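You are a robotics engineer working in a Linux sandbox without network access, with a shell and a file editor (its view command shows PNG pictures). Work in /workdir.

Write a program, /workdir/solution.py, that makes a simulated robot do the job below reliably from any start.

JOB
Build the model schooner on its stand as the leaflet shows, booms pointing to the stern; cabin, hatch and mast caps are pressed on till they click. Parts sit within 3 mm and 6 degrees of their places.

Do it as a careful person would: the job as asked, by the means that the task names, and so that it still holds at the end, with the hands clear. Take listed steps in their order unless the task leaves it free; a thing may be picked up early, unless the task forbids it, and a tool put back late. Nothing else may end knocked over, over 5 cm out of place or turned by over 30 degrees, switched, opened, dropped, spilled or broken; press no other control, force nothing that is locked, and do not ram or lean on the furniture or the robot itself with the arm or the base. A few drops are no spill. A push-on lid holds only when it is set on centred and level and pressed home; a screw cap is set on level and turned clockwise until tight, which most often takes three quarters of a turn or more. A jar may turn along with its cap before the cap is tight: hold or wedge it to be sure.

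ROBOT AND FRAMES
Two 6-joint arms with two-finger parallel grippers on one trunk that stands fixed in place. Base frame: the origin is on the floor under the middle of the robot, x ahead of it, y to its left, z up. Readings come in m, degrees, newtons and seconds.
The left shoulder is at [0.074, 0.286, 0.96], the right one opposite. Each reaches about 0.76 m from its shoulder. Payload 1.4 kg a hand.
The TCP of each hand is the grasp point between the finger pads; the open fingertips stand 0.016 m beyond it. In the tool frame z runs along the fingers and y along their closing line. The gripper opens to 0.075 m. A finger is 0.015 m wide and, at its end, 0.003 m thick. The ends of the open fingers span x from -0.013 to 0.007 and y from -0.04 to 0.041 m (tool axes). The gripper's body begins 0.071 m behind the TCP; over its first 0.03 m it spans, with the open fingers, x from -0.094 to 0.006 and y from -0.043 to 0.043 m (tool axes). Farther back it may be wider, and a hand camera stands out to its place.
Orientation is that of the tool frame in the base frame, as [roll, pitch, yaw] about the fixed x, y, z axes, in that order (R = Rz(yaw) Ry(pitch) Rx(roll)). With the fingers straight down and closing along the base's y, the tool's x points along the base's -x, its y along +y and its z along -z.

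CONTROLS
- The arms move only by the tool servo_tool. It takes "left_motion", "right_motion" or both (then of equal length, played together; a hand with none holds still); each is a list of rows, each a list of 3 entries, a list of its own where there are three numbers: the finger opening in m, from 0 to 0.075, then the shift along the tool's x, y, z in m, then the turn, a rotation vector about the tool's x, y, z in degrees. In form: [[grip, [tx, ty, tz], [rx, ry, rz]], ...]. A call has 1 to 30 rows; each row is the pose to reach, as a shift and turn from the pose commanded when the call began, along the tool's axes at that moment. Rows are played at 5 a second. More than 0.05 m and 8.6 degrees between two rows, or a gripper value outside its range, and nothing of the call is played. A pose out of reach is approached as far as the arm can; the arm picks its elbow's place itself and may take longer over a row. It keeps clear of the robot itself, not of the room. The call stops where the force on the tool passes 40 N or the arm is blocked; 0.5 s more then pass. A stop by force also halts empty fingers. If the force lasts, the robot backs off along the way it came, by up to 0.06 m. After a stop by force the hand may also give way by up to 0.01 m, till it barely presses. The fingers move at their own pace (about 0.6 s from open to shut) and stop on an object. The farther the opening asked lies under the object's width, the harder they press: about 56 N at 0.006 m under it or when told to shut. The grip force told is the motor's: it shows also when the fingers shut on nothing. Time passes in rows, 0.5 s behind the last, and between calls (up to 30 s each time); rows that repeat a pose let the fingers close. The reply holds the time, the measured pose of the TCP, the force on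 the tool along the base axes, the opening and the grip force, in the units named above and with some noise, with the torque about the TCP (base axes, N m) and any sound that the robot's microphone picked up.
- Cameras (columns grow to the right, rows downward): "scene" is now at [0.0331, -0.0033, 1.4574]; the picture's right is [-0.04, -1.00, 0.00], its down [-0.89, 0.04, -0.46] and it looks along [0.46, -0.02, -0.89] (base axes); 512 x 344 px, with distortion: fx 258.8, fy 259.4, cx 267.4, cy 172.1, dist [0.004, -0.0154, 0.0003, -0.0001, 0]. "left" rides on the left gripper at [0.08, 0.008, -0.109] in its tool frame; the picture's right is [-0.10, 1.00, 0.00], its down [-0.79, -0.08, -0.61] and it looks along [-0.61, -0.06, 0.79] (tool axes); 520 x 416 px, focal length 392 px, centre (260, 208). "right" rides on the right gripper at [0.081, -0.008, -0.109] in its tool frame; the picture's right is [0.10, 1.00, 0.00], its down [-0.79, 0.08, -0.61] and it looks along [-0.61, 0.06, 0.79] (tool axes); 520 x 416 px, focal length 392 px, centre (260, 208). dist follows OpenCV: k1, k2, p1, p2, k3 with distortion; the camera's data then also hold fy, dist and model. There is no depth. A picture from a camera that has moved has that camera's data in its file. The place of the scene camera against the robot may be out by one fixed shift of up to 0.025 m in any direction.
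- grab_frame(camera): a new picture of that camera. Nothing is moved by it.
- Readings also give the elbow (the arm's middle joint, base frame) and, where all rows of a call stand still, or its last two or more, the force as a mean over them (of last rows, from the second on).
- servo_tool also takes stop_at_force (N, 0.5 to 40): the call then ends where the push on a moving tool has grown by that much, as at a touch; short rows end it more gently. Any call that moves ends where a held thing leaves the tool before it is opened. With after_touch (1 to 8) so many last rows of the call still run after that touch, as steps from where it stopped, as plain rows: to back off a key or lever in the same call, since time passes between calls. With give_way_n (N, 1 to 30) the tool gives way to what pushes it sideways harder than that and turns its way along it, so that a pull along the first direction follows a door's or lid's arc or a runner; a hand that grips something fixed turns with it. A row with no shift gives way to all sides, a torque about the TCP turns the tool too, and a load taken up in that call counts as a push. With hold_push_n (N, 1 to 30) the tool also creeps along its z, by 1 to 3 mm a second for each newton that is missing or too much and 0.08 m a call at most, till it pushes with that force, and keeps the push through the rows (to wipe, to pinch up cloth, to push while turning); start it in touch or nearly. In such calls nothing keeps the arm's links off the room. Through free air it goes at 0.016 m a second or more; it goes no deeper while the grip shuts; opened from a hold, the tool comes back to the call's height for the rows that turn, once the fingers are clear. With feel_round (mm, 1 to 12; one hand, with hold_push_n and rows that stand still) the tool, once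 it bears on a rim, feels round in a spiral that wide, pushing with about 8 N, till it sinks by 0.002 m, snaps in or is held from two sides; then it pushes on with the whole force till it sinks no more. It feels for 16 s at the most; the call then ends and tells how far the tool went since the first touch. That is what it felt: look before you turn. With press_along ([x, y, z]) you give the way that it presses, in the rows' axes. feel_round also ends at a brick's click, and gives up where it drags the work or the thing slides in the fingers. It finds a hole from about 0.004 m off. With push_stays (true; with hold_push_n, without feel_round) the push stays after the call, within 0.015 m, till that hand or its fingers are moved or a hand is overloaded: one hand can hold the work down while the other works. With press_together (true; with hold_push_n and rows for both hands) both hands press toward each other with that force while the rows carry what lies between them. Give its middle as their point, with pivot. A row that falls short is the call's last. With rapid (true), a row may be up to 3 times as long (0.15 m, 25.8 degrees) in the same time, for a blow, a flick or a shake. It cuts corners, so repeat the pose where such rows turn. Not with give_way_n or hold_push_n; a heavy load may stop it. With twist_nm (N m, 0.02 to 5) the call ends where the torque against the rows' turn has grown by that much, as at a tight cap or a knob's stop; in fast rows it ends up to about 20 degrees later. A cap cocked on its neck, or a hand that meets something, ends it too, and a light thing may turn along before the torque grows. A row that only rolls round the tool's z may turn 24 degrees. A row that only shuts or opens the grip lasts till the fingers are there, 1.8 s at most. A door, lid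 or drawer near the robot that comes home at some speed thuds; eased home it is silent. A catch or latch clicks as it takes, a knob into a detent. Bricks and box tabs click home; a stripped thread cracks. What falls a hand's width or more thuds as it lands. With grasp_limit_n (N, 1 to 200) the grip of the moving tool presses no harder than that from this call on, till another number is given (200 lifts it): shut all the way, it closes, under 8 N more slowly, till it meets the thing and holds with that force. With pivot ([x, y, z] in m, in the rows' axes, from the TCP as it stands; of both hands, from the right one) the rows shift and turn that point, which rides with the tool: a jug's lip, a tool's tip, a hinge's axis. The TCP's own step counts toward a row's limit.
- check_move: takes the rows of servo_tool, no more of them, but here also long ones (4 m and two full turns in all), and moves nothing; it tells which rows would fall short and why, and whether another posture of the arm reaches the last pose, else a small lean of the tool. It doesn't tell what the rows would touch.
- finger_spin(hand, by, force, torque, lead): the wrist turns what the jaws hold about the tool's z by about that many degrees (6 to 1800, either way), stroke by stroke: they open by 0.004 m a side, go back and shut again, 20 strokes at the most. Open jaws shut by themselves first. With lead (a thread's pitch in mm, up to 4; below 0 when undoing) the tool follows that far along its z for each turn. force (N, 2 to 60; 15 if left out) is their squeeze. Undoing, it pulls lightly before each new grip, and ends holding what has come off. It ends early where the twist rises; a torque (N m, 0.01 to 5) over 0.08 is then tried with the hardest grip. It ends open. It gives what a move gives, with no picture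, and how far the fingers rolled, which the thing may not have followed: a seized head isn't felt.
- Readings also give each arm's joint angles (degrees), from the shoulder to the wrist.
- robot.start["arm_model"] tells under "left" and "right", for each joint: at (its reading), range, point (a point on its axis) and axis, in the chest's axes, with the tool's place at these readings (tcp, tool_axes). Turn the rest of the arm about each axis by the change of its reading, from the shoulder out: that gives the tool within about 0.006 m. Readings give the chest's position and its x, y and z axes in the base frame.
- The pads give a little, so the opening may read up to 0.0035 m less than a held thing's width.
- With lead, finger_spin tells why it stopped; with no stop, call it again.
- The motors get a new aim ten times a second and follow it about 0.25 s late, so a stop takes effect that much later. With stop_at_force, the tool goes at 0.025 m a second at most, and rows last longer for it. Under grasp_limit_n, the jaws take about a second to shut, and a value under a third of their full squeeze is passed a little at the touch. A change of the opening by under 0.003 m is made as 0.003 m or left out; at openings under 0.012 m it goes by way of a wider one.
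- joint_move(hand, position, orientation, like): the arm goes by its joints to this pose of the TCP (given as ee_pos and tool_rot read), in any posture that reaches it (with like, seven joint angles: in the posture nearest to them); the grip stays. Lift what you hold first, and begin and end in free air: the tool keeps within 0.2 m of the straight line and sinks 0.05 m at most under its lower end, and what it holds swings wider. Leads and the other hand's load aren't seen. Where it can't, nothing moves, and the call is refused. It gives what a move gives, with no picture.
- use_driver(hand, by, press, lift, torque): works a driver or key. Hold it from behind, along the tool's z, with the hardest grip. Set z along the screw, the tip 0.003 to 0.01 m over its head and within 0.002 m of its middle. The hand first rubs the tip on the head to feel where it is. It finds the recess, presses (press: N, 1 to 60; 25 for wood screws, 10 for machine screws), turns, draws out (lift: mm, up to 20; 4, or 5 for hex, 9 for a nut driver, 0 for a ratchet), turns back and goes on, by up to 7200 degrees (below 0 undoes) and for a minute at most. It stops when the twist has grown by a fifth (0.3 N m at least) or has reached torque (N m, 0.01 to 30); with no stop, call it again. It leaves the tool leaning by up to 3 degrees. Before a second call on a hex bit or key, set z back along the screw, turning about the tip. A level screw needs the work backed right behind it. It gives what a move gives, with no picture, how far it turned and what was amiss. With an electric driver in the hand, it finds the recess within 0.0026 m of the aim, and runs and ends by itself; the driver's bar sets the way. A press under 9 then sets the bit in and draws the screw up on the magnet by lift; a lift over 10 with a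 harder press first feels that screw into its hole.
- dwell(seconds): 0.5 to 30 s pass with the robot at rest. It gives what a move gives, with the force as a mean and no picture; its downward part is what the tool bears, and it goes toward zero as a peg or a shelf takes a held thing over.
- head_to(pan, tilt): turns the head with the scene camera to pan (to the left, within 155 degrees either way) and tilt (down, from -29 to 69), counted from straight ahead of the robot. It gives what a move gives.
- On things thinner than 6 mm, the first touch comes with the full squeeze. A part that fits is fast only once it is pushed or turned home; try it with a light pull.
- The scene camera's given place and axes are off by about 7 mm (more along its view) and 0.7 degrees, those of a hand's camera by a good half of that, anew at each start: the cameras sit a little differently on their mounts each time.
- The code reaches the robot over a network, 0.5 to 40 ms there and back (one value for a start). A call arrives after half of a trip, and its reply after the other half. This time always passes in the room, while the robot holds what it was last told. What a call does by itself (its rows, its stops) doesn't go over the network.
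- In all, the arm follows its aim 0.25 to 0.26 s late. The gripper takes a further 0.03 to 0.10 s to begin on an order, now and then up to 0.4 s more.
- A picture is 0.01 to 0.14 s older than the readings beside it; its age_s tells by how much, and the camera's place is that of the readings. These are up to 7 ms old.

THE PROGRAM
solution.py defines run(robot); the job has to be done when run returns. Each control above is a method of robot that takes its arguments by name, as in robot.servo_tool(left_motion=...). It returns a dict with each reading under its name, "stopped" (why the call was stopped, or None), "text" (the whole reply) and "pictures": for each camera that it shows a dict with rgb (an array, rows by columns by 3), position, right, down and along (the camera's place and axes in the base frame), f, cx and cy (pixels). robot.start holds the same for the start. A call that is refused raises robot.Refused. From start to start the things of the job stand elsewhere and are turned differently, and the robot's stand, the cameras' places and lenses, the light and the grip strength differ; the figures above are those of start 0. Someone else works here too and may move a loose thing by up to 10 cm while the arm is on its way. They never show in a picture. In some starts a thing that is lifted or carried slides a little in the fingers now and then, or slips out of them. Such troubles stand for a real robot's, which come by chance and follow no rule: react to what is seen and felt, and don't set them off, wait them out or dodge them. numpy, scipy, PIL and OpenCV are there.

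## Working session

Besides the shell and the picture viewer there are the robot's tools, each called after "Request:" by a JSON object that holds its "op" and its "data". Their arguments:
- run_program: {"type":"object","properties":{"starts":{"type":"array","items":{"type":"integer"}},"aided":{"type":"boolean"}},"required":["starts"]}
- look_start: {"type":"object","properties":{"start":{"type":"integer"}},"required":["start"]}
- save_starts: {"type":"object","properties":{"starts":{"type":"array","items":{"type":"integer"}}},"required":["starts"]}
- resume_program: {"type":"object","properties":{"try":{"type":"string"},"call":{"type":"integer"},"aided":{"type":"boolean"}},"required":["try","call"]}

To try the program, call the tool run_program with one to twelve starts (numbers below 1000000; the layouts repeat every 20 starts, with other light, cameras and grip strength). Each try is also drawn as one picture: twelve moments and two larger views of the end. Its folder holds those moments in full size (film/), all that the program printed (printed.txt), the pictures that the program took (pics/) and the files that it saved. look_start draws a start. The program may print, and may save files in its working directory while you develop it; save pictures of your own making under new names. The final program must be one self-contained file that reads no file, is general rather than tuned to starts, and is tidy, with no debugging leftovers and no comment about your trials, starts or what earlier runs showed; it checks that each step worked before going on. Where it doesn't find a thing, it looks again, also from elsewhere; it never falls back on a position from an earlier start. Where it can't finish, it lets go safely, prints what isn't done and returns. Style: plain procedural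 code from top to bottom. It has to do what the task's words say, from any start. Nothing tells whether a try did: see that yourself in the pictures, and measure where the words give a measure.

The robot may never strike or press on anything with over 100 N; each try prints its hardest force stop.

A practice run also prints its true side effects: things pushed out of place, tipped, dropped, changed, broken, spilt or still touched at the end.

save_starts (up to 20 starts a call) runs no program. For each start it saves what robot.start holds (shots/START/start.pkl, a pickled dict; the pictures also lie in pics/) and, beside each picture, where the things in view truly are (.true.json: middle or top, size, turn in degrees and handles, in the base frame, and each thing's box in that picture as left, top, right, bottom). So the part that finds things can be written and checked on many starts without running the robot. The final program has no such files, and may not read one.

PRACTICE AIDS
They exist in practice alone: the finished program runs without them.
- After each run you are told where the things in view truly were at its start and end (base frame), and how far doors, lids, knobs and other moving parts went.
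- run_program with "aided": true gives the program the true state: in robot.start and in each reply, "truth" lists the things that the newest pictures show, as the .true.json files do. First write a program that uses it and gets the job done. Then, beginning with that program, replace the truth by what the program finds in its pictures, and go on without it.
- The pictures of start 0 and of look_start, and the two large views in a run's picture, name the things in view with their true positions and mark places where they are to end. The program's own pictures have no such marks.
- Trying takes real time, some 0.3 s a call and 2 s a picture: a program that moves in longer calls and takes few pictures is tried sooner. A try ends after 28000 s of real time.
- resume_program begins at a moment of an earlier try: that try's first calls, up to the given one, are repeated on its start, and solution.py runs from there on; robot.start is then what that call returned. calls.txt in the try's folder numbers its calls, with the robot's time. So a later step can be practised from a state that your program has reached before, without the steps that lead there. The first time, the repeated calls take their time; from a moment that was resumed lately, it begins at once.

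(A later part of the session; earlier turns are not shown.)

```bash
cd /workdir; cat src/a_geom.py src/b_parts.py
```

```text
"""Builds the model schooner on its stand with a two-armed robot."""
import itertools
import math

import cv2
import numpy as np
from scipy.linalg import block_diag
from scipy.spatial import ConvexHull
from scipy.spatial.transform import Rotation

MM = 0.001
DEG = np.pi / 180
X, Y, Z = np.eye(3)
WEIGHT_OF_WOOD = 6e-6  # newtons per cubic millimetre


class Record:
    """Named values that belong together."""

    def __init__(self, **values):
        vars(self).update(values)


class Trouble(Exception):
    """A step didn't work as planned."""


# ---------------------------------------------------------------- poses

def turn(vector):
    return cv2.Rodrigues(np.asarray(vector, float))[0]


def turn_of(matrix):
    sine = np.array([matrix[2, 1] - matrix[1, 2], matrix[0, 2] - matrix[2, 0], matrix[1, 0] - matrix[0, 1]]) / 2
    size, cosine = np.linalg.norm(sine), (np.trace(matrix) - 1) / 2
    if cosine < -0.9:
        return Rotation.from_matrix(matrix).as_rotvec()
    return sine * (np.arctan2(size, cosine) / size if size > 1e-12 else 1)


def frame(place=(0, 0, 0), axes=None):
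    pose = np.eye(4)
    pose[:3, 3] = place
    if axes is not None:
        pose[:3, :3] = axes
    return pose


def inverse(pose):
    return frame(-pose[:3, :3].T @ pose[:3, 3], pose[:3, :3].T)


def carry(pose, points):
    return np.asarray(points) @ pose[:3, :3].T + pose[:3, 3]


def shifted(pose, shift):
    return frame(pose[:3, 3] + shift, pose[:3, :3])


def nudged(pose, step):
    """The pose shifted by step[:3] and turned by step[3:], along the axes it is given in."""
    return frame(pose[:3, 3] + step[:3], turn(step[3:]) @ pose[:3, :3])


def step_between(start, end):
    return np.concatenate([end[:3, 3] - start[:3, 3], turn_of(end[:3, :3] @ start[:3, :3].T)])


def lever(arm):
    """Turns a nudge about one point into the same nudge about a point that far from it."""
    matrix = np.eye(6)
    matrix[:3, 3:] = [[0, arm[2], -arm[1]], [-arm[2], 0, arm[0]], [arm[1], -arm[0], 0]]
    return matrix


def both(axes):
    """Turns both halves of a nudge by these axes."""
    matrix = np.zeros((6, 6))
    matrix[:3, :3] = matrix[3:, 3:] = axes
    return matrix


def norm(vector):
    return float(np.linalg.norm(vector))


def unit(vector):
    return np.asarray(vector, float) / max(norm(vector), 1e-12)


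def heading(vector):
    return np.arctan2(vector[1], vector[0])


def wrap(angle):
    return (angle + np.pi) % (2 * np.pi) - np.pi


def spread(shift_mm, turn_deg):
    """The covariance of a pose from the standard deviations of its three shifts and three turns."""
    return np.diag(np.concatenate([np.broadcast_to(shift_mm, 3) * MM, np.broadcast_to(turn_deg, 3) * DEG]) ** 2)


# ---------------------------------------------------------------- shapes, given in mm

def box(xs, ys, zs):
    return np.array(list(itertools.product(xs, ys, zs)), float)


def lathe(profile, at=(0, 0), sides=20):
    """Corner points of a round body from its (height, radius) profile."""
    angles = (np.arange(sides) + 0.5) * 2 * np.pi / sides
    grow = 2 / (1 + np.cos(np.pi / sides))
    return np.array([(at[0] + grow * r * np.cos(a), at[1] + grow * r * np.sin(a), z) for z, r in profile for a in angles])


def square(profile, at=(0, 0)):
    return np.vstack([box((at[0] - r, at[0] + r), (at[1] - r, at[1] + r), (z,)) for z, r in profile])


def rod(start, end, radius):
    axis = np.subtract(end, start)
    axes = Rotation.align_vectors([axis], [Z])[0].as_matrix()
    return lathe([(0, radius), (norm(axis), radius)], sides=10) @ axes.T + start


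def ring_mark(centre, radius, normal=Z, corners=16):
    """Outline of a hole or a painted spot; with four corners it is a square of that half width."""
    angles = (np.arange(corners) + 0.5) * 2 * np.pi / corners
    first = X if abs(normal[0]) < 0.5 else Y
    radius = radius * (2 ** 0.5 if corners == 4 else 1.01)
    points = centre + radius * (np.outer(np.cos(angles), first) + np.outer(np.sin(angles), np.cross(normal, first)))
    return points, np.asarray(normal, float)


def skin_points(hull, pitch):
    """Points spread over the faces of a convex hull, each with its normal."""
    random, triangles = np.random.default_rng(0), hull.points[hull.simplices]
    areas = np.linalg.norm(np.cross(triangles[:, 1] - triangles[:, 0], triangles[:, 2] - triangles[:, 0]), axis=1)
    picks = random.choice(len(areas), min(math.ceil(hull.area / pitch ** 2), 400), p=areas / areas.sum())
    return [(random.dirichlet(np.ones(3)) @ triangles[k], hull.equations[k, :3]) for k in picks]


def make_shape(bodies, marks=(), step=2.0, creases=True):
    """A shape from convex bodies (points, colour) and dark marks, with points along all edges."""
    edges, solids, skin = [], [], []
    for points, colour in bodies:
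        hull = ConvexHull(points)
        planes, face = np.unique(hull.equations.round(5) + 0.0, axis=0, return_inverse=True)
        face = face.ravel()
        for i, (corners, beside) in enumerate(zip(hull.simplices, hull.neighbors)):
            for k, j in enumerate(beside):
                if j > i and face[i] != face[j]:
                    a, b = np.delete(corners, k)
                    first, second = planes[face[i], :3], planes[face[j], :3]
                    edges.append((points[a], points[b], first, second, int(creases and first @ second < 0.75), len(solids)))
        skin += [(*point * MM, *normal, len(solids)) for point, normal in skin_points(hull, 1.6 * step)]
        solids.append(Record(points=points[hull.vertices] * MM, planes=planes * (1, 1, 1, MM), colour=colour,
                             weight=hull.volume * WEIGHT_OF_WOOD))
    for points, normal in marks:
        edges += [(a, b, normal, normal, 2, -1) for a, b in zip(points, np.roll(points, -1, 0))]
    rows = []
    for a, b, first, second, kind, owner in edges:
        length = norm(b - a)
        pitch = min(step, 2.0) if kind == 2 else step
        count = max(1, round(length / pitch))
        for t in (np.arange(count) + 0.5) / count:
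            rows.append([*(a + t * (b - a)) * MM, *(b - a) / length, *first, *second, kind, min(1, length / pitch), owner])
    rows = np.array(rows)
    corners = np.vstack([solid.points for solid in solids])
    centre = (corners.min(0) + corners.max(0)) / 2
    shape = Record(solids=solids, marks=[(points * MM, normal) for points, normal in marks], corners=corners,
                   centre=centre, radius=np.linalg.norm(corners - centre, axis=1).max(),
                   planes=np.vstack([solid.planes for solid in solids]),
                   starts=np.cumsum([0] + [len(solid.planes) for solid in solids[:-1]]))
    heights = np.maximum.reduceat(rows[:, :3] @ shape.planes[:, :3].T + shape.planes[:, 3], shape.starts, axis=1)
    owners = rows[:, 14].astype(int)
    alike = np.array([[i != j and a.colour == b.colour for j, b in enumerate(solids)] for i, a in enumerate(solids)])
    seams = ((heights < 0.05 * MM) & alike[owners]).any(1) & (owners >= 0)
    rows = rows[(heights.min(1) > -0.2 * MM) & ~seams]
    shape.points, shape.tangents, shape.first, shape.second = (rows[:, k:k + 3] for k in (0, 3, 6, 9))
    shape.kinds, shape.shares, shape.owners = rows[:, 12], rows[:, 13], rows[:, 14].astype(int)
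    shape.skin = np.array(skin)
    cloud = np.vstack([corners, shape.points])
    shape.cloud = cloud[np.unique(np.floor(cloud / (min(step, 3) * MM)), axis=0, return_index=True)[1]]
    return shape


def clearance(shape, points):
    """A lower bound of each point's distance from the shape; negative inside."""
    heights = points @ shape.planes[:, :3].T + shape.planes[:, 3]
    return np.maximum.reduceat(heights, shape.starts, axis=1).min(1)


def hidden_by(shape, points, eye, margin):
    """Which points the shape, grown by the margin, hides from the eye."""
    rays = eye - points
    along = np.clip(((shape.centre - points) * rays).sum(1) / (rays * rays).sum(1), 0, 1)
    near = np.linalg.norm(points + along[:, None] * rays - shape.centre, axis=1) < shape.radius + 2 * MM
    hidden = np.zeros(len(points), bool)
    if near.any():
        a = points[near] @ shape.planes[:, :3].T + shape.planes[:, 3] - margin
        drop = a - (shape.planes[:, :3] @ eye + shape.planes[:, 3] - margin)
        crossing = a / np.where(np.abs(drop) < 1e-12, 1e-12, drop)
        enter = np.maximum.reduceat(np.where(drop >= 0, crossing, 0), shape.starts, axis=1)
        leave = np.minimum.reduceat(np.where(drop < 0, crossing, 1), shape.starts, axis=1)
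        hidden[near] = (np.maximum(enter, 0) < np.minimum(leave, 1)).any(1)
    return hidden


# ---------------------------------------------------------------- the kit, in mm; x points to the bow

TABLE = 0.74
TRAY_TOP = TABLE + 24 * MM
STATIONS = np.array([0, 0.076, 0.162, 0.293, 0.48, 0.631, 0.736, 0.818, 0.893, 1])
BEAMS = np.array([0.563, 0.709, 0.849, 0.972, 1, 0.966, 0.854, 0.685, 0.459, 0.037])
STERN_PIN, MAIN_MAST, FORE_MAST = -72.0, -36.0, 40.0
KEEL_LEVEL, PIN_TOP, COLLAR, MAST_TOP = 27, 107.8, 26.3, 128
PIN_HOLES = [(STERN_PIN, 0, 3.9, 16), (0, 0, 2.9, 16)]
MAST_HOLES = [(MAIN_MAST, 0, 3.9, 16), (FORE_MAST, 0, 3.9, 16)]
PEG_HOLES = [(-114.5, 0, 2.95, 4), (66, 12, 2.7, 16), (66, -12, 2.7, 16), (91, 0, 2.95, 4), (112, 0, 2.95, 4)]
PLANKS = {  # underside and top as (stern, length, beam), thickness, colour, holes
    "keel": ((-91, 150, 18), (-99.9, 179.4, 25.9), 12, "black", PIN_HOLES),
    "red plank": ((-100.2, 179, 24), (-110.7, 209.8, 42.7), 12, "red", PIN_HOLES),
    "white plank": ((-111.2, 209.7, 42), (-120.2, 234, 52.7), 12, "white", PIN_HOLES),
    "yellow plank": ((-119, 232, 51), (-126.9, 251.3, 56.3), 12, "yellow", PIN_HOLES),
    "blue plank": ((-126.4, 249.5, 55), (-132, 263.9, 57.9), 12, "blue", PIN_HOLES + MAST_HOLES),
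    "deck": ((-131.5, 262.5, 58.3), (-133.8, 268.3, 58.9), 10, "pale wood", PIN_HOLES + MAST_HOLES + PEG_HOLES),
}
ROUND_PEG = (lathe([(-9, 1.7), (-8, 2.45), (0, 2.45)]), "wood")
SQUARE_PEG = (square([(-9, 1.6), (-8, 2.6), (0, 2.6)]), "wood")
TRAY_HOLES = [(-140, 0, 2.95, 4), (-195, -5, 2.95, 4), (-140, -45, 2.7, 16), (-140, -90, 2.7, 16)]


def hole_marks(holes, level):
    return [ring_mark((x, y, level), radius, Z, corners) for x, y, radius, corners in holes]


def plank_shape(underside, top, thickness, colour, holes):
    outline = [(stern + t * length, side * b * beam / 2, z) for t, b in zip(STATIONS, BEAMS) for side in (-1, 1)
               for (stern, length, beam), z in ((underside, 0), (top, thickness))]
    return make_shape([(np.array(outline), colour)], hole_marks(holes, thickness), step=4)


def house_shape(length, width, height, roof, walls, top, hole, portholes=()):
    """A deckhouse whose roof stands out all round, with the hole for a pin in its underside."""
    bodies = [(box((1 - length / 2, length / 2 - 1), (0.9 - width / 2, width / 2 - 0.9), (0, height - roof)), walls),
              (box((-length / 2, length / 2), (-width / 2, width / 2), (height - roof, height)), top)]
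    marks = [ring_mark((x, side * (width / 2 - 0.9), 8.5), 2.4, side * Y) for x in portholes for side in (1, -1)]
    return make_shape(bodies, marks + [ring_mark((0, 0, 0), hole, -Z)])


def cloth(corners):
    return np.array([(x, y, z) for x, z in corners for y in (-1.1, 1.1)]), "cloth"


def gaff_shape(boom, peak, height):
    bodies = [(lathe([(0, 6.85), (77.6, 6.85)]), "cloth"), cloth([(-5, 4), (-boom, 4), (-peak, height), (-5, 72)]),
              (rod((-6, 0, 3.4), (-boom - 1, 0, 3.4), 1.3), "wood"), (rod((-6, 0, 72.4), (-peak, 0, height), 1.85), "wood")]
    return make_shape(bodies, [ring_mark((0, 0, 77.6), 4), ring_mark((0, 0, 0), 4, -Z)], step=2.5)


def helm_shape():
    spokes = [(np.cos(a), np.sin(a)) for a in np.arange(4) * 45 * DEG]
    wheel = [(rod((-7.4, -10 * a, 12 - 10 * b), (-7.4, 10 * a, 12 + 10 * b), 0.8), "brass") for a, b in spokes]
    wheel.append((lathe([(-8.4, 7.5), (-6.5, 7.5)])[:, (2, 1, 0)] + (0, 0, 12), "brass"))
    shape = make_shape([(square([(0, 5.4), (16, 5.4)]), "wood"), SQUARE_PEG, *wheel], step=1.5)
    shape.shares *= np.where(shape.owners < 2, 1, 0.3)
    return shape


SHAPES = {name: plank_shape(*sizes) for name, sizes in PLANKS.items()} | {
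    "stand": make_shape([(box((-105.5, 93.5), (-41.8, 41.8), (0, 14.8)), "dark wood")]
                        + [(lathe([(14.8, 7.6), (KEEL_LEVEL, 7.6)], (x, 0)), "brass") for x in (STERN_PIN, 0)]
                        + [(lathe([(KEEL_LEVEL, r), (105.5, r), (PIN_TOP, r - 1.4)], (x, 0)), "wood")
                           for x, r in ((STERN_PIN, 3.8), (0, 2.75))], step=3),
    "tray": make_shape([(np.vstack([box((-272, 22), (-180, 30), (-24, 0)), box((-275, 25), (-177, 27), (-24, 0))]), "pale wood"),
                        (lathe([(0, 3.5), (27, 3.5)], (-65, -70)), "wood")], hole_marks(TRAY_HOLES, 0), step=5),
    "cabin": house_shape(37.8, 33.5, 17.8, 2.5, "white", "red", 3.7, (-8, 8)),
    "hatch": house_shape(27.5, 31.3, 12.8, 1.8, "green", "green", 2.9),
    "bowsprit": make_shape([(np.vstack([box((-11.9, 12.5), (-5.05, 5.05), (0, 9.9)), box((56,), (-2.55, 2.55), (0, 9.9))]), "white"),
                            SQUARE_PEG], step=1.5),
    "cask": make_shape([(lathe([(0, 5.7), (3.7, 6.85), (13, 6.85), (16.7, 5.7)]), "dark wood"), ROUND_PEG], step=1.5),
    "helm": helm_shape(),
    "mast": make_shape([(lathe([(0, 6.25), (COLLAR, 6.25)]), "wood"), (lathe([(-21, 2.7), (-19.5, 3.75), (0, 3.75)]), "wood"),
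                        (lathe([(COLLAR, 3.75), (MAST_TOP - 1.7, 3.75), (MAST_TOP - 0.3, 2.4)]), "wood")]),
    "jib": make_shape([(square([(0, 5.4), (25, 5.4)]), "wood"), SQUARE_PEG, cloth([(-23.3, 24.9), (59, 24.9), (-29.3, 112)]),
                       (rod((-24, 0, 24), (59.5, 0, 24), 1.3), "wood")], step=2.5),
    "small gaff": gaff_shape(58, 43, 94.8),
    "large gaff": gaff_shape(88, 65.3, 103.8),
    "cap": make_shape([(lathe([(0, 7.3), (7.1, 7.3), (11.4, 7), (14.6, 3.3)]), "brass")], [ring_mark((0, 0, 0), 3.9, -Z)], step=1.5),
}
SHAPES["leaflet"] = make_shape([(box((0, 2), (-212, 212), (1, 301)) @ turn(Y * 30.5 * DEG).T, "white")], step=10)
RESTS = {  # the ways a part lies on a flat top besides upright, as roll and pitch in degrees
    "cask": [(0, 93), (180, 0)], "cap": [(0, 90)], "helm": [(0, -90), (0, 90)], "mast": [(0, 91.5)],
    "bowsprit": [(0, 9), (90, 3), (-90, 3), (180, 0)], "jib": [(93, 0), (-93, 0)],
    "cabin": [(86, 0), (0, 86), (180, 0)], "hatch": [(85, 0), (0, 85), (180, 0)],
    "small gaff": [(90, -4), (-90, -4)], "large gaff": [(90, -3), (-90, -3)]}
NEVER_UPRIGHT = ("helm", "bowsprit", "mast", "jib")
ROUND = ("cask", "cap", "mast")
SEATS = {  # part, what it sits on, where on that, how far it slides on or in, and the step of the leaflet
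    name: (name, "stand", (0, 0, KEEL_LEVEL + 12 * k), PIN_TOP - KEEL_LEVEL - 12 * k, 2 + k) for k, name in enumerate(PLANKS)} | {
    "cabin": ("cabin", "deck", (STERN_PIN, 0, 10), 11, 8), "hatch": ("hatch", "deck", (0, 0, 10), 11, 8),
    "helm": ("helm", "deck", (-114.5, 0, 10), 9, 9), "bowsprit": ("bowsprit", "deck", (112, 0, 10), 9, 9),
    "port cask": ("cask", "deck", (66, 12, 10), 9, 9), "starboard cask": ("cask", "deck", (66, -12, 10), 9, 9),
    "main mast": ("mast", "deck", (MAIN_MAST, 0, 10), 21, 10), "foremast": ("mast", "deck", (FORE_MAST, 0, 10), 21, 10),
    "large gaff": ("large gaff", "main mast", (0, 0, COLLAR), MAST_TOP - COLLAR, 11),
    "small gaff": ("small gaff", "foremast", (0, 0, COLLAR), MAST_TOP - COLLAR, 11), "jib": ("jib", "deck", (91, 0, 10), 9, 11),
    "main cap": ("cap", "main mast", (0, 0, MAST_TOP - 10), 10, 12), "fore cap": ("cap", "foremast", (0, 0, MAST_TOP - 10), 10, 12)}
CLICKING = ("cabin", "hatch", "cap")
TRAY_SEATS = [("mast", (0, 0), 21), ("mast", (0, -55), 21), ("jib", (0, -120), 9), ("small gaff", (-65, -160), 27)]


def rests_of(name):
    return [turn(Y * pitch * DEG) @ turn(X * roll * DEG) for roll, pitch in [(0, 0)] * (name not in NEVER_UPRIGHT) + RESTS.get(name, [])]


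def resting(name, axes, place):
    """The pose of a part, turned that way, whose middle is over this place on a flat top."""
    shape = SHAPES[name]
    return frame(place - (*(axes @ shape.centre)[:2], (shape.corners @ axes[2]).min()), axes)
```

```bash
cd /workdir; cat src/c_arm.py src/d_vision.py
```

```text
# ---------------------------------------------------------------- the arms

HANDS = ("left", "right")
SIDE = {"left": 1, "right": -1}
OTHER = {"left": "right", "right": "left"}
SHOULDERS = {hand: frame((0.06, 0.3 * SIDE[hand], 0.96)) for hand in HANDS}
UPPER_ARM, FOREARM, WRIST = 0.264, (0.245, 0, 0.06), 0.074
JOINTS = [((0, 0, 0), Z), ((0.02, 0, 0), Y), ((0, 0, UPPER_ARM), Y), (FOREARM, Y), ((WRIST, 0, 0), Z), ((0, 0, 0), X)]
FLANGE = frame((0.1664, 0, -0.044), turn(Y * 90 * DEG))
LOWEST, HIGHEST = np.array([[-100, -70, -62, -84, -84, -114], [100, 110, 80, 84, 84, 114]]) * DEG
LEVERS = np.array([0.55, 0.55, 0.45, 0.27, 0.2, 0.12])
MASSES = [(1, 1.47, (0, 0, 0.132)), (2, 0.98, (0.122, 0, 0.03)), (3, 0.87, (0.066, 0, 0)), (5, 0.8, (0.075, 0, -0.012))]
STIFFNESS = np.array([80, 80, 80, 10, 10, 10])  # newton metres per radian
FRICTION = np.array([[0.16, 0.17, 0.08, 0.12, 0.34, 0.18],  # how far a joint trails its aim, in degrees
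                     [0, 0.048, 0.035, 0.1, 0.1, 0]]) * DEG  # and how much more for each newton metre that it bears
PARKED = np.array([0, -25, 5, 35, 0, 0]) * DEG
DOWN = turn(Y * np.pi)
OPEN = 0.075


def camera_mount(hand):
    along = unit((-0.61, -0.0598 * SIDE[hand], 0.79))
    right = unit(np.cross(np.cross(along, (-0.0975 * SIDE[hand], 0.9952, 0)), along))
    return frame((0.08, 0.008 * SIDE[hand], -0.109), np.array([right, np.cross(along, right), along]).T)


def link_poses(base, q):
    """The poses of the six links and of the tool."""
    poses = [base]
    for (offset, axis), angle in zip(JOINTS, q):
        poses.append(poses[-1] @ frame(offset, turn(axis * angle)))
    return [*poses[1:], poses[-1] @ FLANGE]


def joints_for(base, tool):
    """The joint angles for a pose of the tool, or for many; beyond its reach the arm is stretched toward it."""
    x, y, z, _ = np.moveaxis(inverse(base) @ tool @ inverse(FLANGE), (-2, -1), (0, 1))
    yaw = np.arctan2(y[3], x[3])
    ahead, aside = np.cos(yaw) * x + np.sin(yaw) * y, np.cos(yaw) * y - np.sin(yaw) * x
    pitch = np.arctan2(-z[0], ahead[0])
    out, up = ahead[3] - JOINTS[1][0][0] - WRIST * np.cos(pitch), z[3] + WRIST * np.sin(pitch)
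    length = math.hypot(*FOREARM)
    bend = np.arccos(np.clip((out ** 2 + up ** 2 - UPPER_ARM ** 2 - length ** 2) / (2 * UPPER_ARM * length), -1, 1))
    shoulder = np.arctan2(out, up) - np.arctan2(length * np.sin(bend), UPPER_ARM + length * np.cos(bend))
    elbow = bend - math.atan2(FOREARM[0], FOREARM[2])
    return np.stack([yaw, shoulder, elbow, wrap(pitch - shoulder - elbow),
                     np.arctan2(aside[0], np.hypot(aside[1], aside[2])), np.arctan2(-aside[2], aside[1])], -1)


def joint_effects(q):
    """How each joint nudges the tool, and the weight that each joint bears."""
    poses = link_poses(np.eye(4), q)
    axes = np.array([pose[:3, :3] @ axis for pose, (_, axis) in zip(poses, JOINTS)])
    points = np.array([pose[:3, 3] for pose in poses[:6]])
    torques = sum((np.arange(6) <= link) * (np.cross(carry(poses[link], centre) - points, -9.81 * mass * Z) * axes).sum(1)
                  for link, mass, centre in MASSES)
    return np.vstack([np.cross(axes, poses[6][:3, 3] - points).T, axes.T]), torques


def finger_bodies(side, opening=0.0):
    levels = [(16, -5, 0, 0, 2.7), (-11, -32, 0, 1.2, 7.6), (-47, -70, 3, 6, 22.6), (-64, -94, 4, 6, 25)]
    sections = [np.array([(7, front, z), (7, outer, z), (heel, back, z), (heel, outer, z)]) + Y * opening / 2
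                for z, heel, front, back, outer in levels]
    return [(np.vstack(pair) * (1, side, 1), "black") for pair in zip(sections, sections[1:])]


def block(xs, ys, zs, step=15):
    return make_shape([(box(xs, ys, zs), "black")], step=step)


FINGERS = {side: make_shape(finger_bodies(side), step=5) for side in (1, -1)}
OPEN_FINGERS = make_shape(finger_bodies(1, OPEN / MM) + finger_bodies(-1, OPEN / MM), creases=False)
OPEN_FINGERS.shares *= OPEN_FINGERS.points[:, 2] > -44 * MM
PALM = block((-94, 9), (-45, 45), (-100, -62))
MOTOR = block((-82, -6), (-38, 38), (-200, -100))
CAMERA_STALK = {hand: block((0, 101), (8 * SIDE[hand] - 15, 8 * SIDE[hand] + 15), (-138, -99)) for hand in HANDS}
LINKS = {1: block((-35, 35), (-45, 45), (0, 300), 30), 2: block((-35, 280), (-42, 42), (0, 95), 30),
         3: block((-35, 108), (-45, 45), (-38, 85), 30)}
PLATFORM = (block((-200, 164), (-424, 424), (800, 867), 12), np.eye(4))


def gripper(tool, opening):
    """The fingers and the palm of a hand, as (shape, pose) pairs."""
    return [(FINGERS[side], tool @ frame(Y * side * opening / 2)) for side in (1, -1)] + [(PALM, tool)]


# ---------------------------------------------------------------- fitting shapes to pictures

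def make_view(picture):
    """A picture without distortion; its pose and what blocks its sight are set by the caller."""
    rgb, focal, centre = picture["rgb"], picture["f"], np.array([picture["cx"], picture["cy"]]) - 0.5
    if "dist" in picture:
        old = np.array([[focal, 0, centre[0]], [0, picture["fy"], centre[1]], [0, 0, 1]])
        new = np.array([[focal, 0, centre[0]], [0, focal, centre[1]], [0, 0, 1]])
        rgb = cv2.undistort(rgb, old, np.asarray(picture["dist"], float), None, new)
    axes = Rotation.from_matrix(np.array([picture["right"], picture["down"], picture["along"]]).T).as_matrix()
    return Record(rgb=rgb, image=cv2.GaussianBlur(rgb.astype(np.float32), (0, 0), 0.6), focal=focal, centre=centre,
                  size=np.array(rgb.shape[1::-1]), pose=frame(picture["position"], axes), blockers=[], fields={})


def project(view, points):
    local = (np.asarray(points) - view.pose[:3, 3]) @ view.pose[:3, :3]
    return local[..., :2] / np.maximum(local[..., 2:], 1e-3) * view.focal + view.centre


def on_level(view, pixels, height):
    """Where the rays through these pixels meet the level plane at that height."""
    flat = (np.asarray(pixels, float) - view.centre) / view.focal
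    rays = np.concatenate([flat, np.ones_like(flat[..., :1])], -1) @ view.pose[:3, :3].T
    return view.pose[:3, 3] + rays * (height - view.pose[2, 3]) / np.minimum(rays[..., 2:], -1e-3)


def pixels_at(image, pixels):
    pixels = np.asarray(pixels, np.float32)
    return cv2.remap(image, pixels[..., 0], pixels[..., 1], cv2.INTER_LINEAR, borderMode=cv2.BORDER_REPLICATE)


def in_the_way(view, points):
    """The blockers that may come between the camera and these points."""
    if not view.blockers or not len(points):
        return []
    middle, eye = points.mean(0), view.pose[:3, 3]
    centres = np.array([pose[:3, :3] @ shape.centre + pose[:3, 3] for shape, pose in view.blockers]) - eye
    along = np.clip(centres @ (middle - eye) / norm(middle - eye) ** 2, 0, 1)
    aside = np.linalg.norm(centres - along[:, None] * (middle - eye), axis=1) - np.linalg.norm(points - middle, axis=1).max()
    return [blocker for blocker, distance in zip(view.blockers, aside) if distance < blocker[0].radius + 0.01]


def in_sight(view, points):
    """Which points show in the view; lying on a blocker doesn't hide them."""
    pixels, rays = project(view, points), view.pose[:3, 3] - points
    seen = ((pixels > 3) & (pixels < view.size - 4)).all(1)
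    points = points + rays * 2.2 * MM / np.linalg.norm(rays, axis=1, keepdims=True)
    for shape, pose in in_the_way(view, points[seen]):
        if seen.any():
            back = inverse(pose)
            seen[seen] = ~hidden_by(shape, carry(back, points[seen]), carry(back, view.pose[:3, 3]), 0.5 * MM)
    return seen


def visible_edges(shape, pose, view):
    """Edge points of the shape that the view shows: their indices, pixels and picture normals."""
    eye = carry(inverse(pose), view.pose[:3, 3])
    rays = eye - shape.points
    rays /= np.linalg.norm(rays, axis=1, keepdims=True)
    first, second = (rays * shape.first).sum(1), (rays * shape.second).sum(1)
    outline = (first > 0) != (second > 0)
    index = np.flatnonzero(outline | ((shape.kinds > 0) & (first > 0.12) & (second > 0.12)))
    index = index[in_sight(view, carry(pose, shape.points[index]))]
    index = index[~hidden_by(shape, shape.points[index], eye, -0.15 * MM)]
    pixels = project(view, carry(pose, shape.points[index]))
    along = project(view, carry(pose, shape.points[index] + shape.tangents[index] * MM)) - pixels
    length = np.linalg.norm(along, axis=1, keepdims=True) + 1e-9
    depth = np.linalg.norm(eye - shape.points[index], axis=1)
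    weights = shape.shares[index] * np.minimum(1, length[:, 0] * depth / (view.focal * MM))
    weights *= np.where(outline[index] | (shape.kinds[index] == 2), 1, 0.5)
    return Record(index=index, pixels=pixels, normals=along[:, ::-1] * (1, -1) / length, weights=weights)


def edge_profiles(view, edges, reach):
    """Edge strength, 0 to 1, across each edge point from -reach to reach pixels in half pixels."""
    offsets = np.arange(-2 * reach - 2, 2 * reach + 3) / 2
    across = edges.pixels[:, None] + offsets[:, None] * edges.normals[:, None]
    along = (edges.normals[:, ::-1] * (1, -1))[:, None] * 1.3
    left, middle, right = (pixels_at(view.image, across + k * along) for k in (-1, 0, 1))
    colours = (left + middle + right) / 3
    level = np.sqrt(colours[:, 2:-2].mean(2) + 15)
    normal = np.linalg.norm(colours[:, 4:] - colours[:, :-4], axis=2)
    lengthwise = np.linalg.norm(right - left, axis=2)[:, 2:-2]
    return np.maximum(normal - 0.35 * lengthwise, 0) / level


def edge_candidates(view, edges, reach):
    """Up to three likely places of each edge along its normal, with their strengths."""
    strength = edge_profiles(view, edges, reach)
    low, middle, high = strength[:, :-2], strength[:, 1:-1], strength[:, 2:]
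    peaks = np.where((middle >= low) & (middle > high), middle, 0)
    best = np.argsort(-peaks, axis=1)[:, :3]
    low, middle, high, peaks = (np.take_along_axis(a, best, 1) for a in (low, middle, high, peaks))
    fraction = np.clip((low - high) / np.minimum(2 * (low - 2 * middle + high), -1e-6), -0.5, 0.5)
    relative = np.sqrt(peaks / (peaks[:, :1] + 1e-6))
    return (best + 1 + fraction) / 2 - reach, peaks ** 2 / (peaks ** 2 + 1.0) * relative


def edge_slopes(view, pose, points, normals):
    """How far each edge point moves along its picture normal with each part of a nudge of the pose."""
    arms = points @ pose[:3, :3].T
    local = (arms + pose[:3, 3] - view.pose[:3, 3]) @ view.pose[:3, :3]
    rate = np.column_stack([normals, -(normals * local[:, :2]).sum(1) / local[:, 2]]) * (view.focal / local[:, 2:])
    rate = rate @ view.pose[:3, :3].T
    return np.hstack([rate, np.cross(arms, rate)])


def fit_shape(shape, guess, view, doubt, reaches=(6, 3, 2), start=None):
    """The pose near the guess that lays the shape's edges on those in the view."""
    pose = guess if start is None else start
    prior = np.linalg.inv(doubt)
    fit = Record(pose=pose, support=0.0, count=0.0, information=np.zeros((6, 6)), pull=np.zeros(6))
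    for reach in reaches:
        edges = visible_edges(shape, pose, view)
        if edges.weights.sum() < 2:
            break
        places, strengths = edge_candidates(view, edges, reach)
        points, rows = shape.points[edges.index], np.arange(len(places))
        for width in np.maximum(reach * np.array([0.6, 0.4, 0.3, 0.22]), 0.7):
            gaps = places - ((project(view, carry(pose, points)) - edges.pixels) * edges.normals).sum(1)[:, None]
            votes = strengths / (1 + (gaps / width) ** 2) ** 2
            pick = votes.argmax(1)
            weights = votes[rows, pick] * edges.weights
            fit.count, fit.support = edges.weights.sum(), weights.sum() / edges.weights.sum()
            weights *= 6 / (1 + weights.sum() / 30)
            slopes = edge_slopes(view, pose, points, edges.normals)
            fit.information, fit.pull = slopes.T @ (slopes * weights[:, None]), slopes.T @ (weights * gaps[rows, pick])
            step = np.linalg.solve(fit.information + prior, fit.pull + prior @ step_between(pose, guess))
            fit.pull -= fit.information @ step
            fit.pose = pose = nudged(pose, step)
    return fit


def edge_field(image, blur):
    """For each pixel how strongly an edge runs in which direction, as three numbers."""
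    image = cv2.GaussianBlur(image, (0, 0), 0.7 * blur)
    level = np.sqrt(image.mean(2) + 15)[..., None]
    dx, dy = (cv2.Sobel(image, -1, *order) * (blur / 4) / level for order in ((1, 0), (0, 1)))
    field = np.dstack([(dx * dx).sum(2), (dx * dy).sum(2), (dy * dy).sum(2)])
    return field / (field[..., :1] + field[..., 2:] + 3.0)


def windows(field, reach):
    """The square round each pixel of the field."""
    padded = np.pad(np.atleast_3d(field), ((reach, reach), (reach, reach), (0, 0)))
    return np.lib.stride_tricks.sliding_window_view(padded, (2 * reach + 1,) * 2, axis=(0, 1))


def edge_scores(squares, edges):
    """How much edge is found under these edge points, for each shift of them."""
    (u, v), (a, b) = edges.pixels.round().astype(int).T, edges.normals.T
    return np.tensordot(np.float32([a * a - 0.3, 2 * a * b, b * b - 0.3] * edges.weights).T, squares[v, u], 2)


def peak_of(scores):
    return np.array(np.unravel_index(scores.argmax(), scores.shape)[::-1])


def shift_scores(view, edges, reach):
    """How much of these edges is found in the view, for each shift of them up to that many pixels."""
    blur = max(1, round(reach / 16))
    if (blur, reach) not in view.fields:
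        view.fields = {(blur, reach): windows(edge_field(view.image, blur), reach)}
    return edge_scores(view.fields[blur, reach], edges) / (edges.weights.sum() + 4)


PALETTE = {  # logarithms of red over green, of green over blue and of the brightness; how much the saturation varies
    "black": (0.05, 0.05, 4.5, 0), "red": (0.8, 0.11, 4.74, 0.2), "white": (0.05, 0.09, 5.35, 0),
    "yellow": (0.19, 1.15, 4.96, 0.2), "blue": (-0.28, -0.42, 4.7, 0.25), "green": (-0.42, 0.52, 4.76, 0.2),
    "pale wood": (0.23, 0.46, 4.97, 0.05), "wood": (0.44, 0.55, 4.6, 0.15), "dark wood": (0.41, 0.31, 4.2, 0.15),
    "brass": (0.35, 0.95, 4.7, 0.22), "cloth": (0.07, 0.14, 5.25, 0), "table": (0.22, 0.3, 4.73, 0.05)}


def likeness(pixels, colour):
    """How well these pixels go with a colour in any light, from 0 to 1."""
    red, green, blue = np.moveaxis(np.log(pixels + 12), -1, 0)
    *mean, varies = PALETTE[colour]
    ways = np.array([(0.05, 0.08, -0.42), (varies * mean[0], varies * mean[1], 0)])
    off = np.stack([red - green, green - blue, (red + green + blue) / 3], -1) - mean - 0.5 * ways[0]
    return np.exp(-(off @ np.linalg.inv(np.diag([0.06, 0.07, 0.2]) ** 2 + ways.T @ ways) * off).sum(-1) / 2)


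def colour_share(pixels, colour):
    """How sure it is that these pixels have that colour and don't show the table or the tray; sunlight may bleach any colour."""
    own = likeness(pixels, colour)
    share = own / (own + 0.02 + sum(likeness(pixels, other) for other in ("table", "pale wood") if other != colour))
    return np.float32(np.maximum(share, 0.6 * (pixels[..., :2].min(-1) > 240)))


def visible_skin(shape, pose, view):
    """The pixels of surface points that the view shows, and their colours."""
    eye = carry(inverse(pose), view.pose[:3, 3])
    rays = eye - shape.skin[:, :3]
    facing = (rays * shape.skin[:, 3:6]).sum(1) / np.linalg.norm(rays, axis=1)
    skin = shape.skin[facing > 0.15 + 0.7 * (np.arange(len(rays)) * 0.618 % 1)]
    skin = skin[in_sight(view, carry(pose, skin[:, :3])) & ~hidden_by(shape, skin[:, :3], eye, -0.15 * MM)]
    return project(view, carry(pose, skin[:, :3])), np.array([solid.colour for solid in shape.solids])[skin[:, 6].astype(int)]


def rate(fit, shape, view):
    """Gives a fit a score for how well its edges and colours suit the view, and a merit for how much of it they explain."""
    pixels, colours = visible_skin(shape, fit.pose, view)
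    coloured = sum(colour_share(pixels_at(view.image, pixels[colours == colour][None]), colour).sum() for colour in set(colours))
    fit.score = fit.support * fit.count / (fit.count + 4) + 0.4 * coloured / max(len(pixels), 1)
    fit.merit = (fit.support - 0.25) * fit.count + 0.3 * (coloured - 0.4 * len(pixels))
    return fit
```

```bash
cd /workdir; cat src/e_world.py
```

```text
# ---------------------------------------------------------------- what is known: one Kalman filter over all poses

world = Record()
ARM_ERRORS = np.array([[1.5, 1.5, 1.5, 4, 2.5, 2.5],  # joint offsets in degrees
                       [0.01, 0.05, 0.1, 0.8, 1.5, 2],  # flex in degrees per newton metre
                       [0.12, 0.05, 0.05, 0.1, 0.1, 0.12],  # backlash
                       [0.1, 0.1, 0.1, 0.15, 0.15, 0.15]]) * DEG  # a rest that drifts with the posture


def add_node(name, local, doubt, parent=None, **more):
    """A pose that rides on its parent's; the filter holds its error as a nudge along the parent's axes."""
    slots = len(world.covariance) + np.arange(len(doubt))
    world.covariance = block_diag(world.covariance, doubt)
    world.nodes.append(Record(name=name, local=local, parent=parent, slots=slots, effect=np.eye(6), **more))
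    return world.nodes[-1]


def pose_of(node):
    return np.eye(4) if node is None else pose_of(node.parent) @ node.local


def slopes_of(node, point):
    """How the filter's unknowns nudge the node about this point, along the base axes."""
    slopes = np.zeros((6, len(world.covariance)))
    while node is not None:
        above = pose_of(node.parent)
        slopes[:, node.slots] = lever(point - carry(above, node.local[:3, 3])) @ both(above[:3, :3]) @ node.effect
        node = node.parent
    return slopes


def doubt_between(node, reference, point):
    slopes = slopes_of(node, point) - slopes_of(reference, point)
    return slopes @ world.covariance @ slopes.T


def learn(node, reference, information, pull):
    """Takes in a measurement of the node against the reference: its information and its pull on the node."""
    point = pose_of(node)[:3, 3]
    slopes = slopes_of(node, point) - slopes_of(reference, point)
    shared = world.covariance @ slopes.T
    gain = shared @ np.linalg.inv(np.eye(6) + information @ slopes @ shared)
    change = gain @ pull
    world.covariance -= gain @ information @ shared.T
    world.covariance = (world.covariance + world.covariance.T) / 2
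    for each in world.nodes:
        if each.name in HANDS:
            each.errors += change[each.slots].reshape(4, 6)
            update_arm(each)
        else:
            each.local = nudged(each.local, change[each.slots])


def attach(node, parent):
    """From now on the node rides on this parent."""
    pose, above = pose_of(node), pose_of(parent)
    change = np.eye(len(world.covariance))
    change[node.slots] = both(above[:3, :3].T) @ (slopes_of(node, pose[:3, 3]) - slopes_of(parent, pose[:3, 3]))
    world.covariance = change @ world.covariance @ change.T
    node.parent, node.local = parent, inverse(above) @ pose


def loosen(node, doubt, about=None):
    """Allows for an unknown nudge of the node, given along the axes and about the origin of a pose."""
    about = pose_of(node) if about is None else about
    into = both(pose_of(node.parent)[:3, :3].T) @ lever(pose_of(node)[:3, 3] - about[:3, 3]) @ both(about[:3, :3])
    world.covariance[np.ix_(node.slots, node.slots)] += into @ doubt @ into.T


def reset(node, parent, local, doubt):
    world.covariance[node.slots, :] = world.covariance[:, node.slots] = 0
    world.covariance[np.ix_(node.slots, node.slots)] = doubt
    node.parent, node.local = parent, local


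def error_terms(arm, q):
    return np.array([np.ones(6), joint_effects(q)[1], arm.slack, np.ones(6)])


def update_arm(arm):
    """The true joint angles and tool pose that follow from the arm's reading."""
    arm.q = arm.reading + (arm.errors * arm.terms).sum(0)
    arm.local = link_poses(np.eye(4), arm.q)[6]


def note_reading(arm, tool):
    reading = joints_for(SHOULDERS[arm.name], tool)
    moved, arm.reading = reading - arm.reading, reading
    arm.slack = np.clip(arm.slack + moved / (0.15 * DEG), -1, 1)
    kept, drift = np.exp(-norm(moved) / (30 * DEG)), arm.slots[18:]
    arm.errors[3] *= kept
    world.covariance[drift, :] *= kept
    world.covariance[:, drift] *= kept
    world.covariance[drift, drift] += (1 - kept ** 2) * ARM_ERRORS[3] ** 2
    arm.terms = error_terms(arm, reading)
    update_arm(arm)
    arm.effect = np.tile(joint_effects(arm.q)[0], 4) * arm.terms.ravel()


def read_tool(reply, hand):
    return frame(reply[hand + "_ee_pos"], Rotation.from_euler("xyz", reply[hand + "_tool_rot"], degrees=True).as_matrix())


def note_reply(reply):
    for hand, arm in world.arms.items():
        note_reading(arm, read_tool(reply, hand))
        arm.width = reply[hand + "_width"]
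    return reply


def begin(robot):
    vars(world).update(robot=robot, covariance=np.zeros((0, 0)), nodes=[], things=[], arms={}, fitted={}, fixtures={"platform": PLATFORM},
                       head=None, random=np.random.default_rng(1))
    for hand in HANDS:
        tool = read_tool(robot.start, hand)
        base = add_node("shoulder", shifted(SHOULDERS[hand], (-0.013, 0, 0.004)), spread(14, 0.15))
        arm = add_node(hand, np.eye(4), np.diag(ARM_ERRORS.ravel() ** 2), base, errors=np.zeros((4, 6)), slack=np.zeros(6),
                       reading=joints_for(SHOULDERS[hand], tool), command=tool, opening=OPEN, synced=False,
                       forward=np.ones(6, bool), trim=np.zeros(6), trims=0)
        arm.errors[0, 3] = -4 * DEG
        arm.camera = add_node("camera", camera_mount(hand), spread((3, 3, 4), 0.4), arm, casts=[],
                              given=inverse(tool) @ make_view(robot.start["pictures"][hand]).pose)
        world.arms[hand] = arm
    note_reply(robot.start)


def add_thing(name, local, doubt, parent=None, depth=0.0):
    world.things.append(add_node(name, local, doubt, parent, shape=SHAPES[name], depth=depth, misses=0))
    return world.things[-1]


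def named(name):
    return [thing for thing in world.things if thing.name == name]


def rides_on(node, other):
    return node is not None and (node is other or rides_on(node.parent, other))


def middle_of(thing):
    return carry(pose_of(thing), thing.shape.centre)


def arm_bodies(arm, q=None, opening=None):
    """An arm's bodies as (shape, pose) pairs: fingers, palm, motor, links and camera."""
    poses = link_poses(arm.parent.local, arm.q if q is None else q)
    return (gripper(poses[6], arm.width if opening is None else opening) + [(MOTOR, poses[6])]
            + [(shape, poses[link]) for link, shape in LINKS.items()] + [(CAMERA_STALK[arm.name], poses[6])])


def placed(things):
    return [(thing.shape, pose_of(thing)) for thing in things]


def snapshot():
    return world.covariance.copy(), [(node, node.local, vars(node).get("errors", np.zeros(0)).copy()) for node in world.nodes]


def restore(saved):
    world.covariance = saved[0].copy()
    for node, local, errors in saved[1]:
        node.local = local
        if node.name in HANDS:
            node.errors = errors.copy()
            update_arm(node)


# ---------------------------------------------------------------- looking

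FIT_NOISE = spread(0.08, 0.06)


def aim_view(view, without=()):
    """Gives the view its present pose and all that may block its sight."""
    view.pose = pose_of(view.camera)
    view.robot = [body for arm in world.arms.values() for body in arm_bodies(arm)[:3 if view.camera is arm.camera else None]]
    view.blockers = view.robot + placed(thing for thing in world.things if thing not in without)
    return view


def balance(view):
    """Takes the camera's colour cast out of a view; it is learnt from the bare table."""
    places = box(np.linspace(0.25, 0.6, 15), np.linspace(-0.45, 0.45, 40), [TABLE])
    pixels = project(view, places[in_sight(view, places)])
    if len(pixels) > 50 and len(view.camera.casts) < 7:
        view.camera.casts.append(np.median(-np.diff(np.log(pixels_at(view.image, pixels[None])[0] + 12)), 0) - PALETTE["table"][:2])
    red, blue = np.median(view.camera.casts, 0).clip(-0.12, 0.12) if view.camera.casts else (0, 0)
    view.image = (view.image + 12) * np.exp(np.float32([-red, 0, blue])) - 12
    return view


def take_picture(arm):
    view = make_view(world.robot.grab_frame(camera=arm.name)["pictures"][arm.name])
    note_reading(arm, view.pose @ inverse(arm.camera.given))
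    view.camera = arm.camera
    return balance(aim_view(view))


def scene_picture():
    view = make_view(world.robot.grab_frame(camera="scene")["pictures"]["scene"])
    world.head = view.camera = world.head or add_node("head", view.pose, spread(15, 0.8), casts=[])
    return balance(aim_view(view))


def evidence(fit, pose, noise):
    """A fit's information and its pull on this pose, weakened by an error that the fit can't know of."""
    damping = np.linalg.inv(np.eye(6) + fit.information @ noise)
    return damping @ fit.information, damping @ (fit.pull + fit.information @ step_between(pose, fit.pose))


def slid(view, pose, shape, pixels):
    """The pose shifted by that many pixels in the picture."""
    distance = (carry(pose, shape.centre) - view.pose[:3, 3]) @ view.pose[:3, 2]
    return shifted(pose, view.pose[:3, :2] @ pixels * distance / view.focal)


def search_starts(view, shape, pose, root, edges, moves, reach):
    """Poses to start a fit from: stepped along the doubt that changes the outline most, then slid to suit the picture."""
    shifts = np.linalg.lstsq(edges.normals, moves, rcond=0.05)[0]
    _, sizes, modes = np.linalg.svd((moves - edges.normals @ shifts) / len(moves) ** 0.5, full_matrices=False)
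    pixels = np.dstack(np.meshgrid(*[np.arange(-reach, reach + 1)] * 2))
    unlikely = (pixels @ np.linalg.inv(shifts @ shifts.T + 4 * np.eye(2)) * pixels).sum(2)
    count, found = min(int(sizes[0]), 7), []
    for amount in np.arange(-count, count + 1) * 2.5 / max(count, 1):
        turned = nudged(pose, root @ modes[0] * amount)
        turned = slid(view, turned, shape, -shifts @ modes[0] * amount)
        scores = shift_scores(view, visible_edges(shape, turned, view), reach) - 0.004 * (unlikely + amount ** 2)
        found.append((scores.max(), amount, slid(view, turned, shape, peak_of(scores) - reach)))
    return [start for _, _, start in sorted(found, reverse=True)[:3]]


def measure(view, thing):
    """Fits a thing where it is expected. Returns the fit, or None where too little of it is in sight."""
    aim_view(view, [thing])
    shape, pose = thing.shape, pose_of(thing)
    edges = visible_edges(shape, pose, view)
    if edges.weights.sum() < 10:
        return None
    doubt = doubt_between(thing, view.camera, pose[:3, 3]) + FIT_NOISE
    root = np.linalg.cholesky(doubt)
    moves = edge_slopes(view, pose, shape.points[edges.index], edges.normals) @ root
    reach = int(min(3 * np.linalg.norm(moves, axis=1).max() + 2, 80))
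    starts = [pose] + (search_starts(view, shape, pose, root, edges, moves, reach) if reach > 7 else [])
    fits = [rate(fit_shape(shape, pose, view, doubt, (min(reach, 6), 3, 2) if reach > 3 else (3, 2), start), shape, view) for start in starts]
    for fit in fits:
        fit.surprise = norm(np.linalg.solve(root, step_between(pose, fit.pose))) ** 2
    fit = max(fits, key=lambda fit: fit.score - 0.004 * fit.surprise)
    fit.good = fit.surprise < 40 and fit.support > 0.22 and fit.score > np.interp(reach, (5, 25), (0.4, 0.6 + 4 / (fit.count + 10)))
    if fit.good:
        learn(thing, view.camera, *evidence(fit, pose, FIT_NOISE))
    return fit


def measure_all(view, things):
    """Measures these things, the plainest first. An unsure camera tries several to begin with and keeps the best outcome."""
    amounts = {thing: visible_edges(thing.shape, pose_of(thing), aim_view(view, [thing])).weights.sum() for thing in things}
    order = [thing for thing in sorted(amounts, key=amounts.get, reverse=True) if amounts[thing] >= 10]
    unsure = [thing for thing in order if np.trace(doubt_between(thing, view.camera, middle_of(thing))[:3, :3]) > 0.008 ** 2]
    before, outcomes = snapshot(), []
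    for first in unsure[:4] or order[:1]:
        restore(before)
        fits = {thing: measure(view, thing) for thing in sorted(order, key=lambda thing: thing is not first)}
        fits = {thing: fit for thing, fit in fits.items() if fit}
        outcomes.append((sum(fit.score * fit.count for fit in fits.values() if fit.good), len(outcomes), fits, snapshot()))
    _, _, fits, after = max(outcomes, default=(0, 0, {}, before))
    restore(after)
    return fits


def mean_score(fits):
    return sum(fit.score * fit.count for fit in fits.values()) / max(1, sum(fit.count for fit in fits.values()))


def study(view, *slips):
    """Measures all that a view shows. A slip, (thing, doubt, about), is taken to have happened only if that suits the picture better."""
    groups = [[thing for thing in world.things if rides_on(thing, slip[0])] for slip in slips]
    view.fits = measure_all(view, [thing for thing in world.things if not any(thing in group for group in groups)])
    for slip, group in zip(slips, groups):
        before = snapshot()
        fits, after = measure_all(view, group), snapshot()
        restore(before)
        loosen(*slip)
        wider = measure_all(view, group)
        amount = sum(fit.count for fit in wider.values() if fit.good)
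        if amount and mean_score(wider) > mean_score(fits) + 0.04 + 1.5 / amount:
            log("  slipped", slip[0].name, round(mean_score(fits), 2), round(mean_score(wider), 2), step_between(dict((n, l) for n, l, _ in after[1])[slip[0]], slip[0].local) * (1000, 1000, 1000, 57, 57, 57))  #D
            fits = wider
        else:
            restore(after)
        view.fits |= fits
    for thing, fit in view.fits.items():
        thing.misses = 0 if fit.good else thing.misses + (fit.count > 20 and fit.score < 0.4)
    return aim_view(view)


def look(arm, *slips):
    return study(take_picture(arm), *slips)


def shows(view, thing):
    return thing in view.fits and view.fits[thing].good


def calibrate_mount(arm):
    """Finds the camera's place on its hand from the outline of the open fingers."""
    view, tool = take_picture(arm), pose_of(arm)
    view.blockers = [(PALM, tool)]
    shift = peak_of(shift_scores(view, visible_edges(OPEN_FINGERS, tool, view), 30)) - 30
    start = shifted(tool, view.pose[:3, :2] @ shift * 0.14 / view.focal)
    fit = fit_shape(OPEN_FINGERS, tool, view, doubt_between(arm, arm.camera, tool[:3, 3]), (10, 6, 3, 2, 2), start)
    log("  mount", arm.name, round(fit.support, 2))  #D
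    if fit.support > 0.4:
        learn(arm, arm.camera, *evidence(fit, tool, FIT_NOISE))
    return fit.support > 0.4
```

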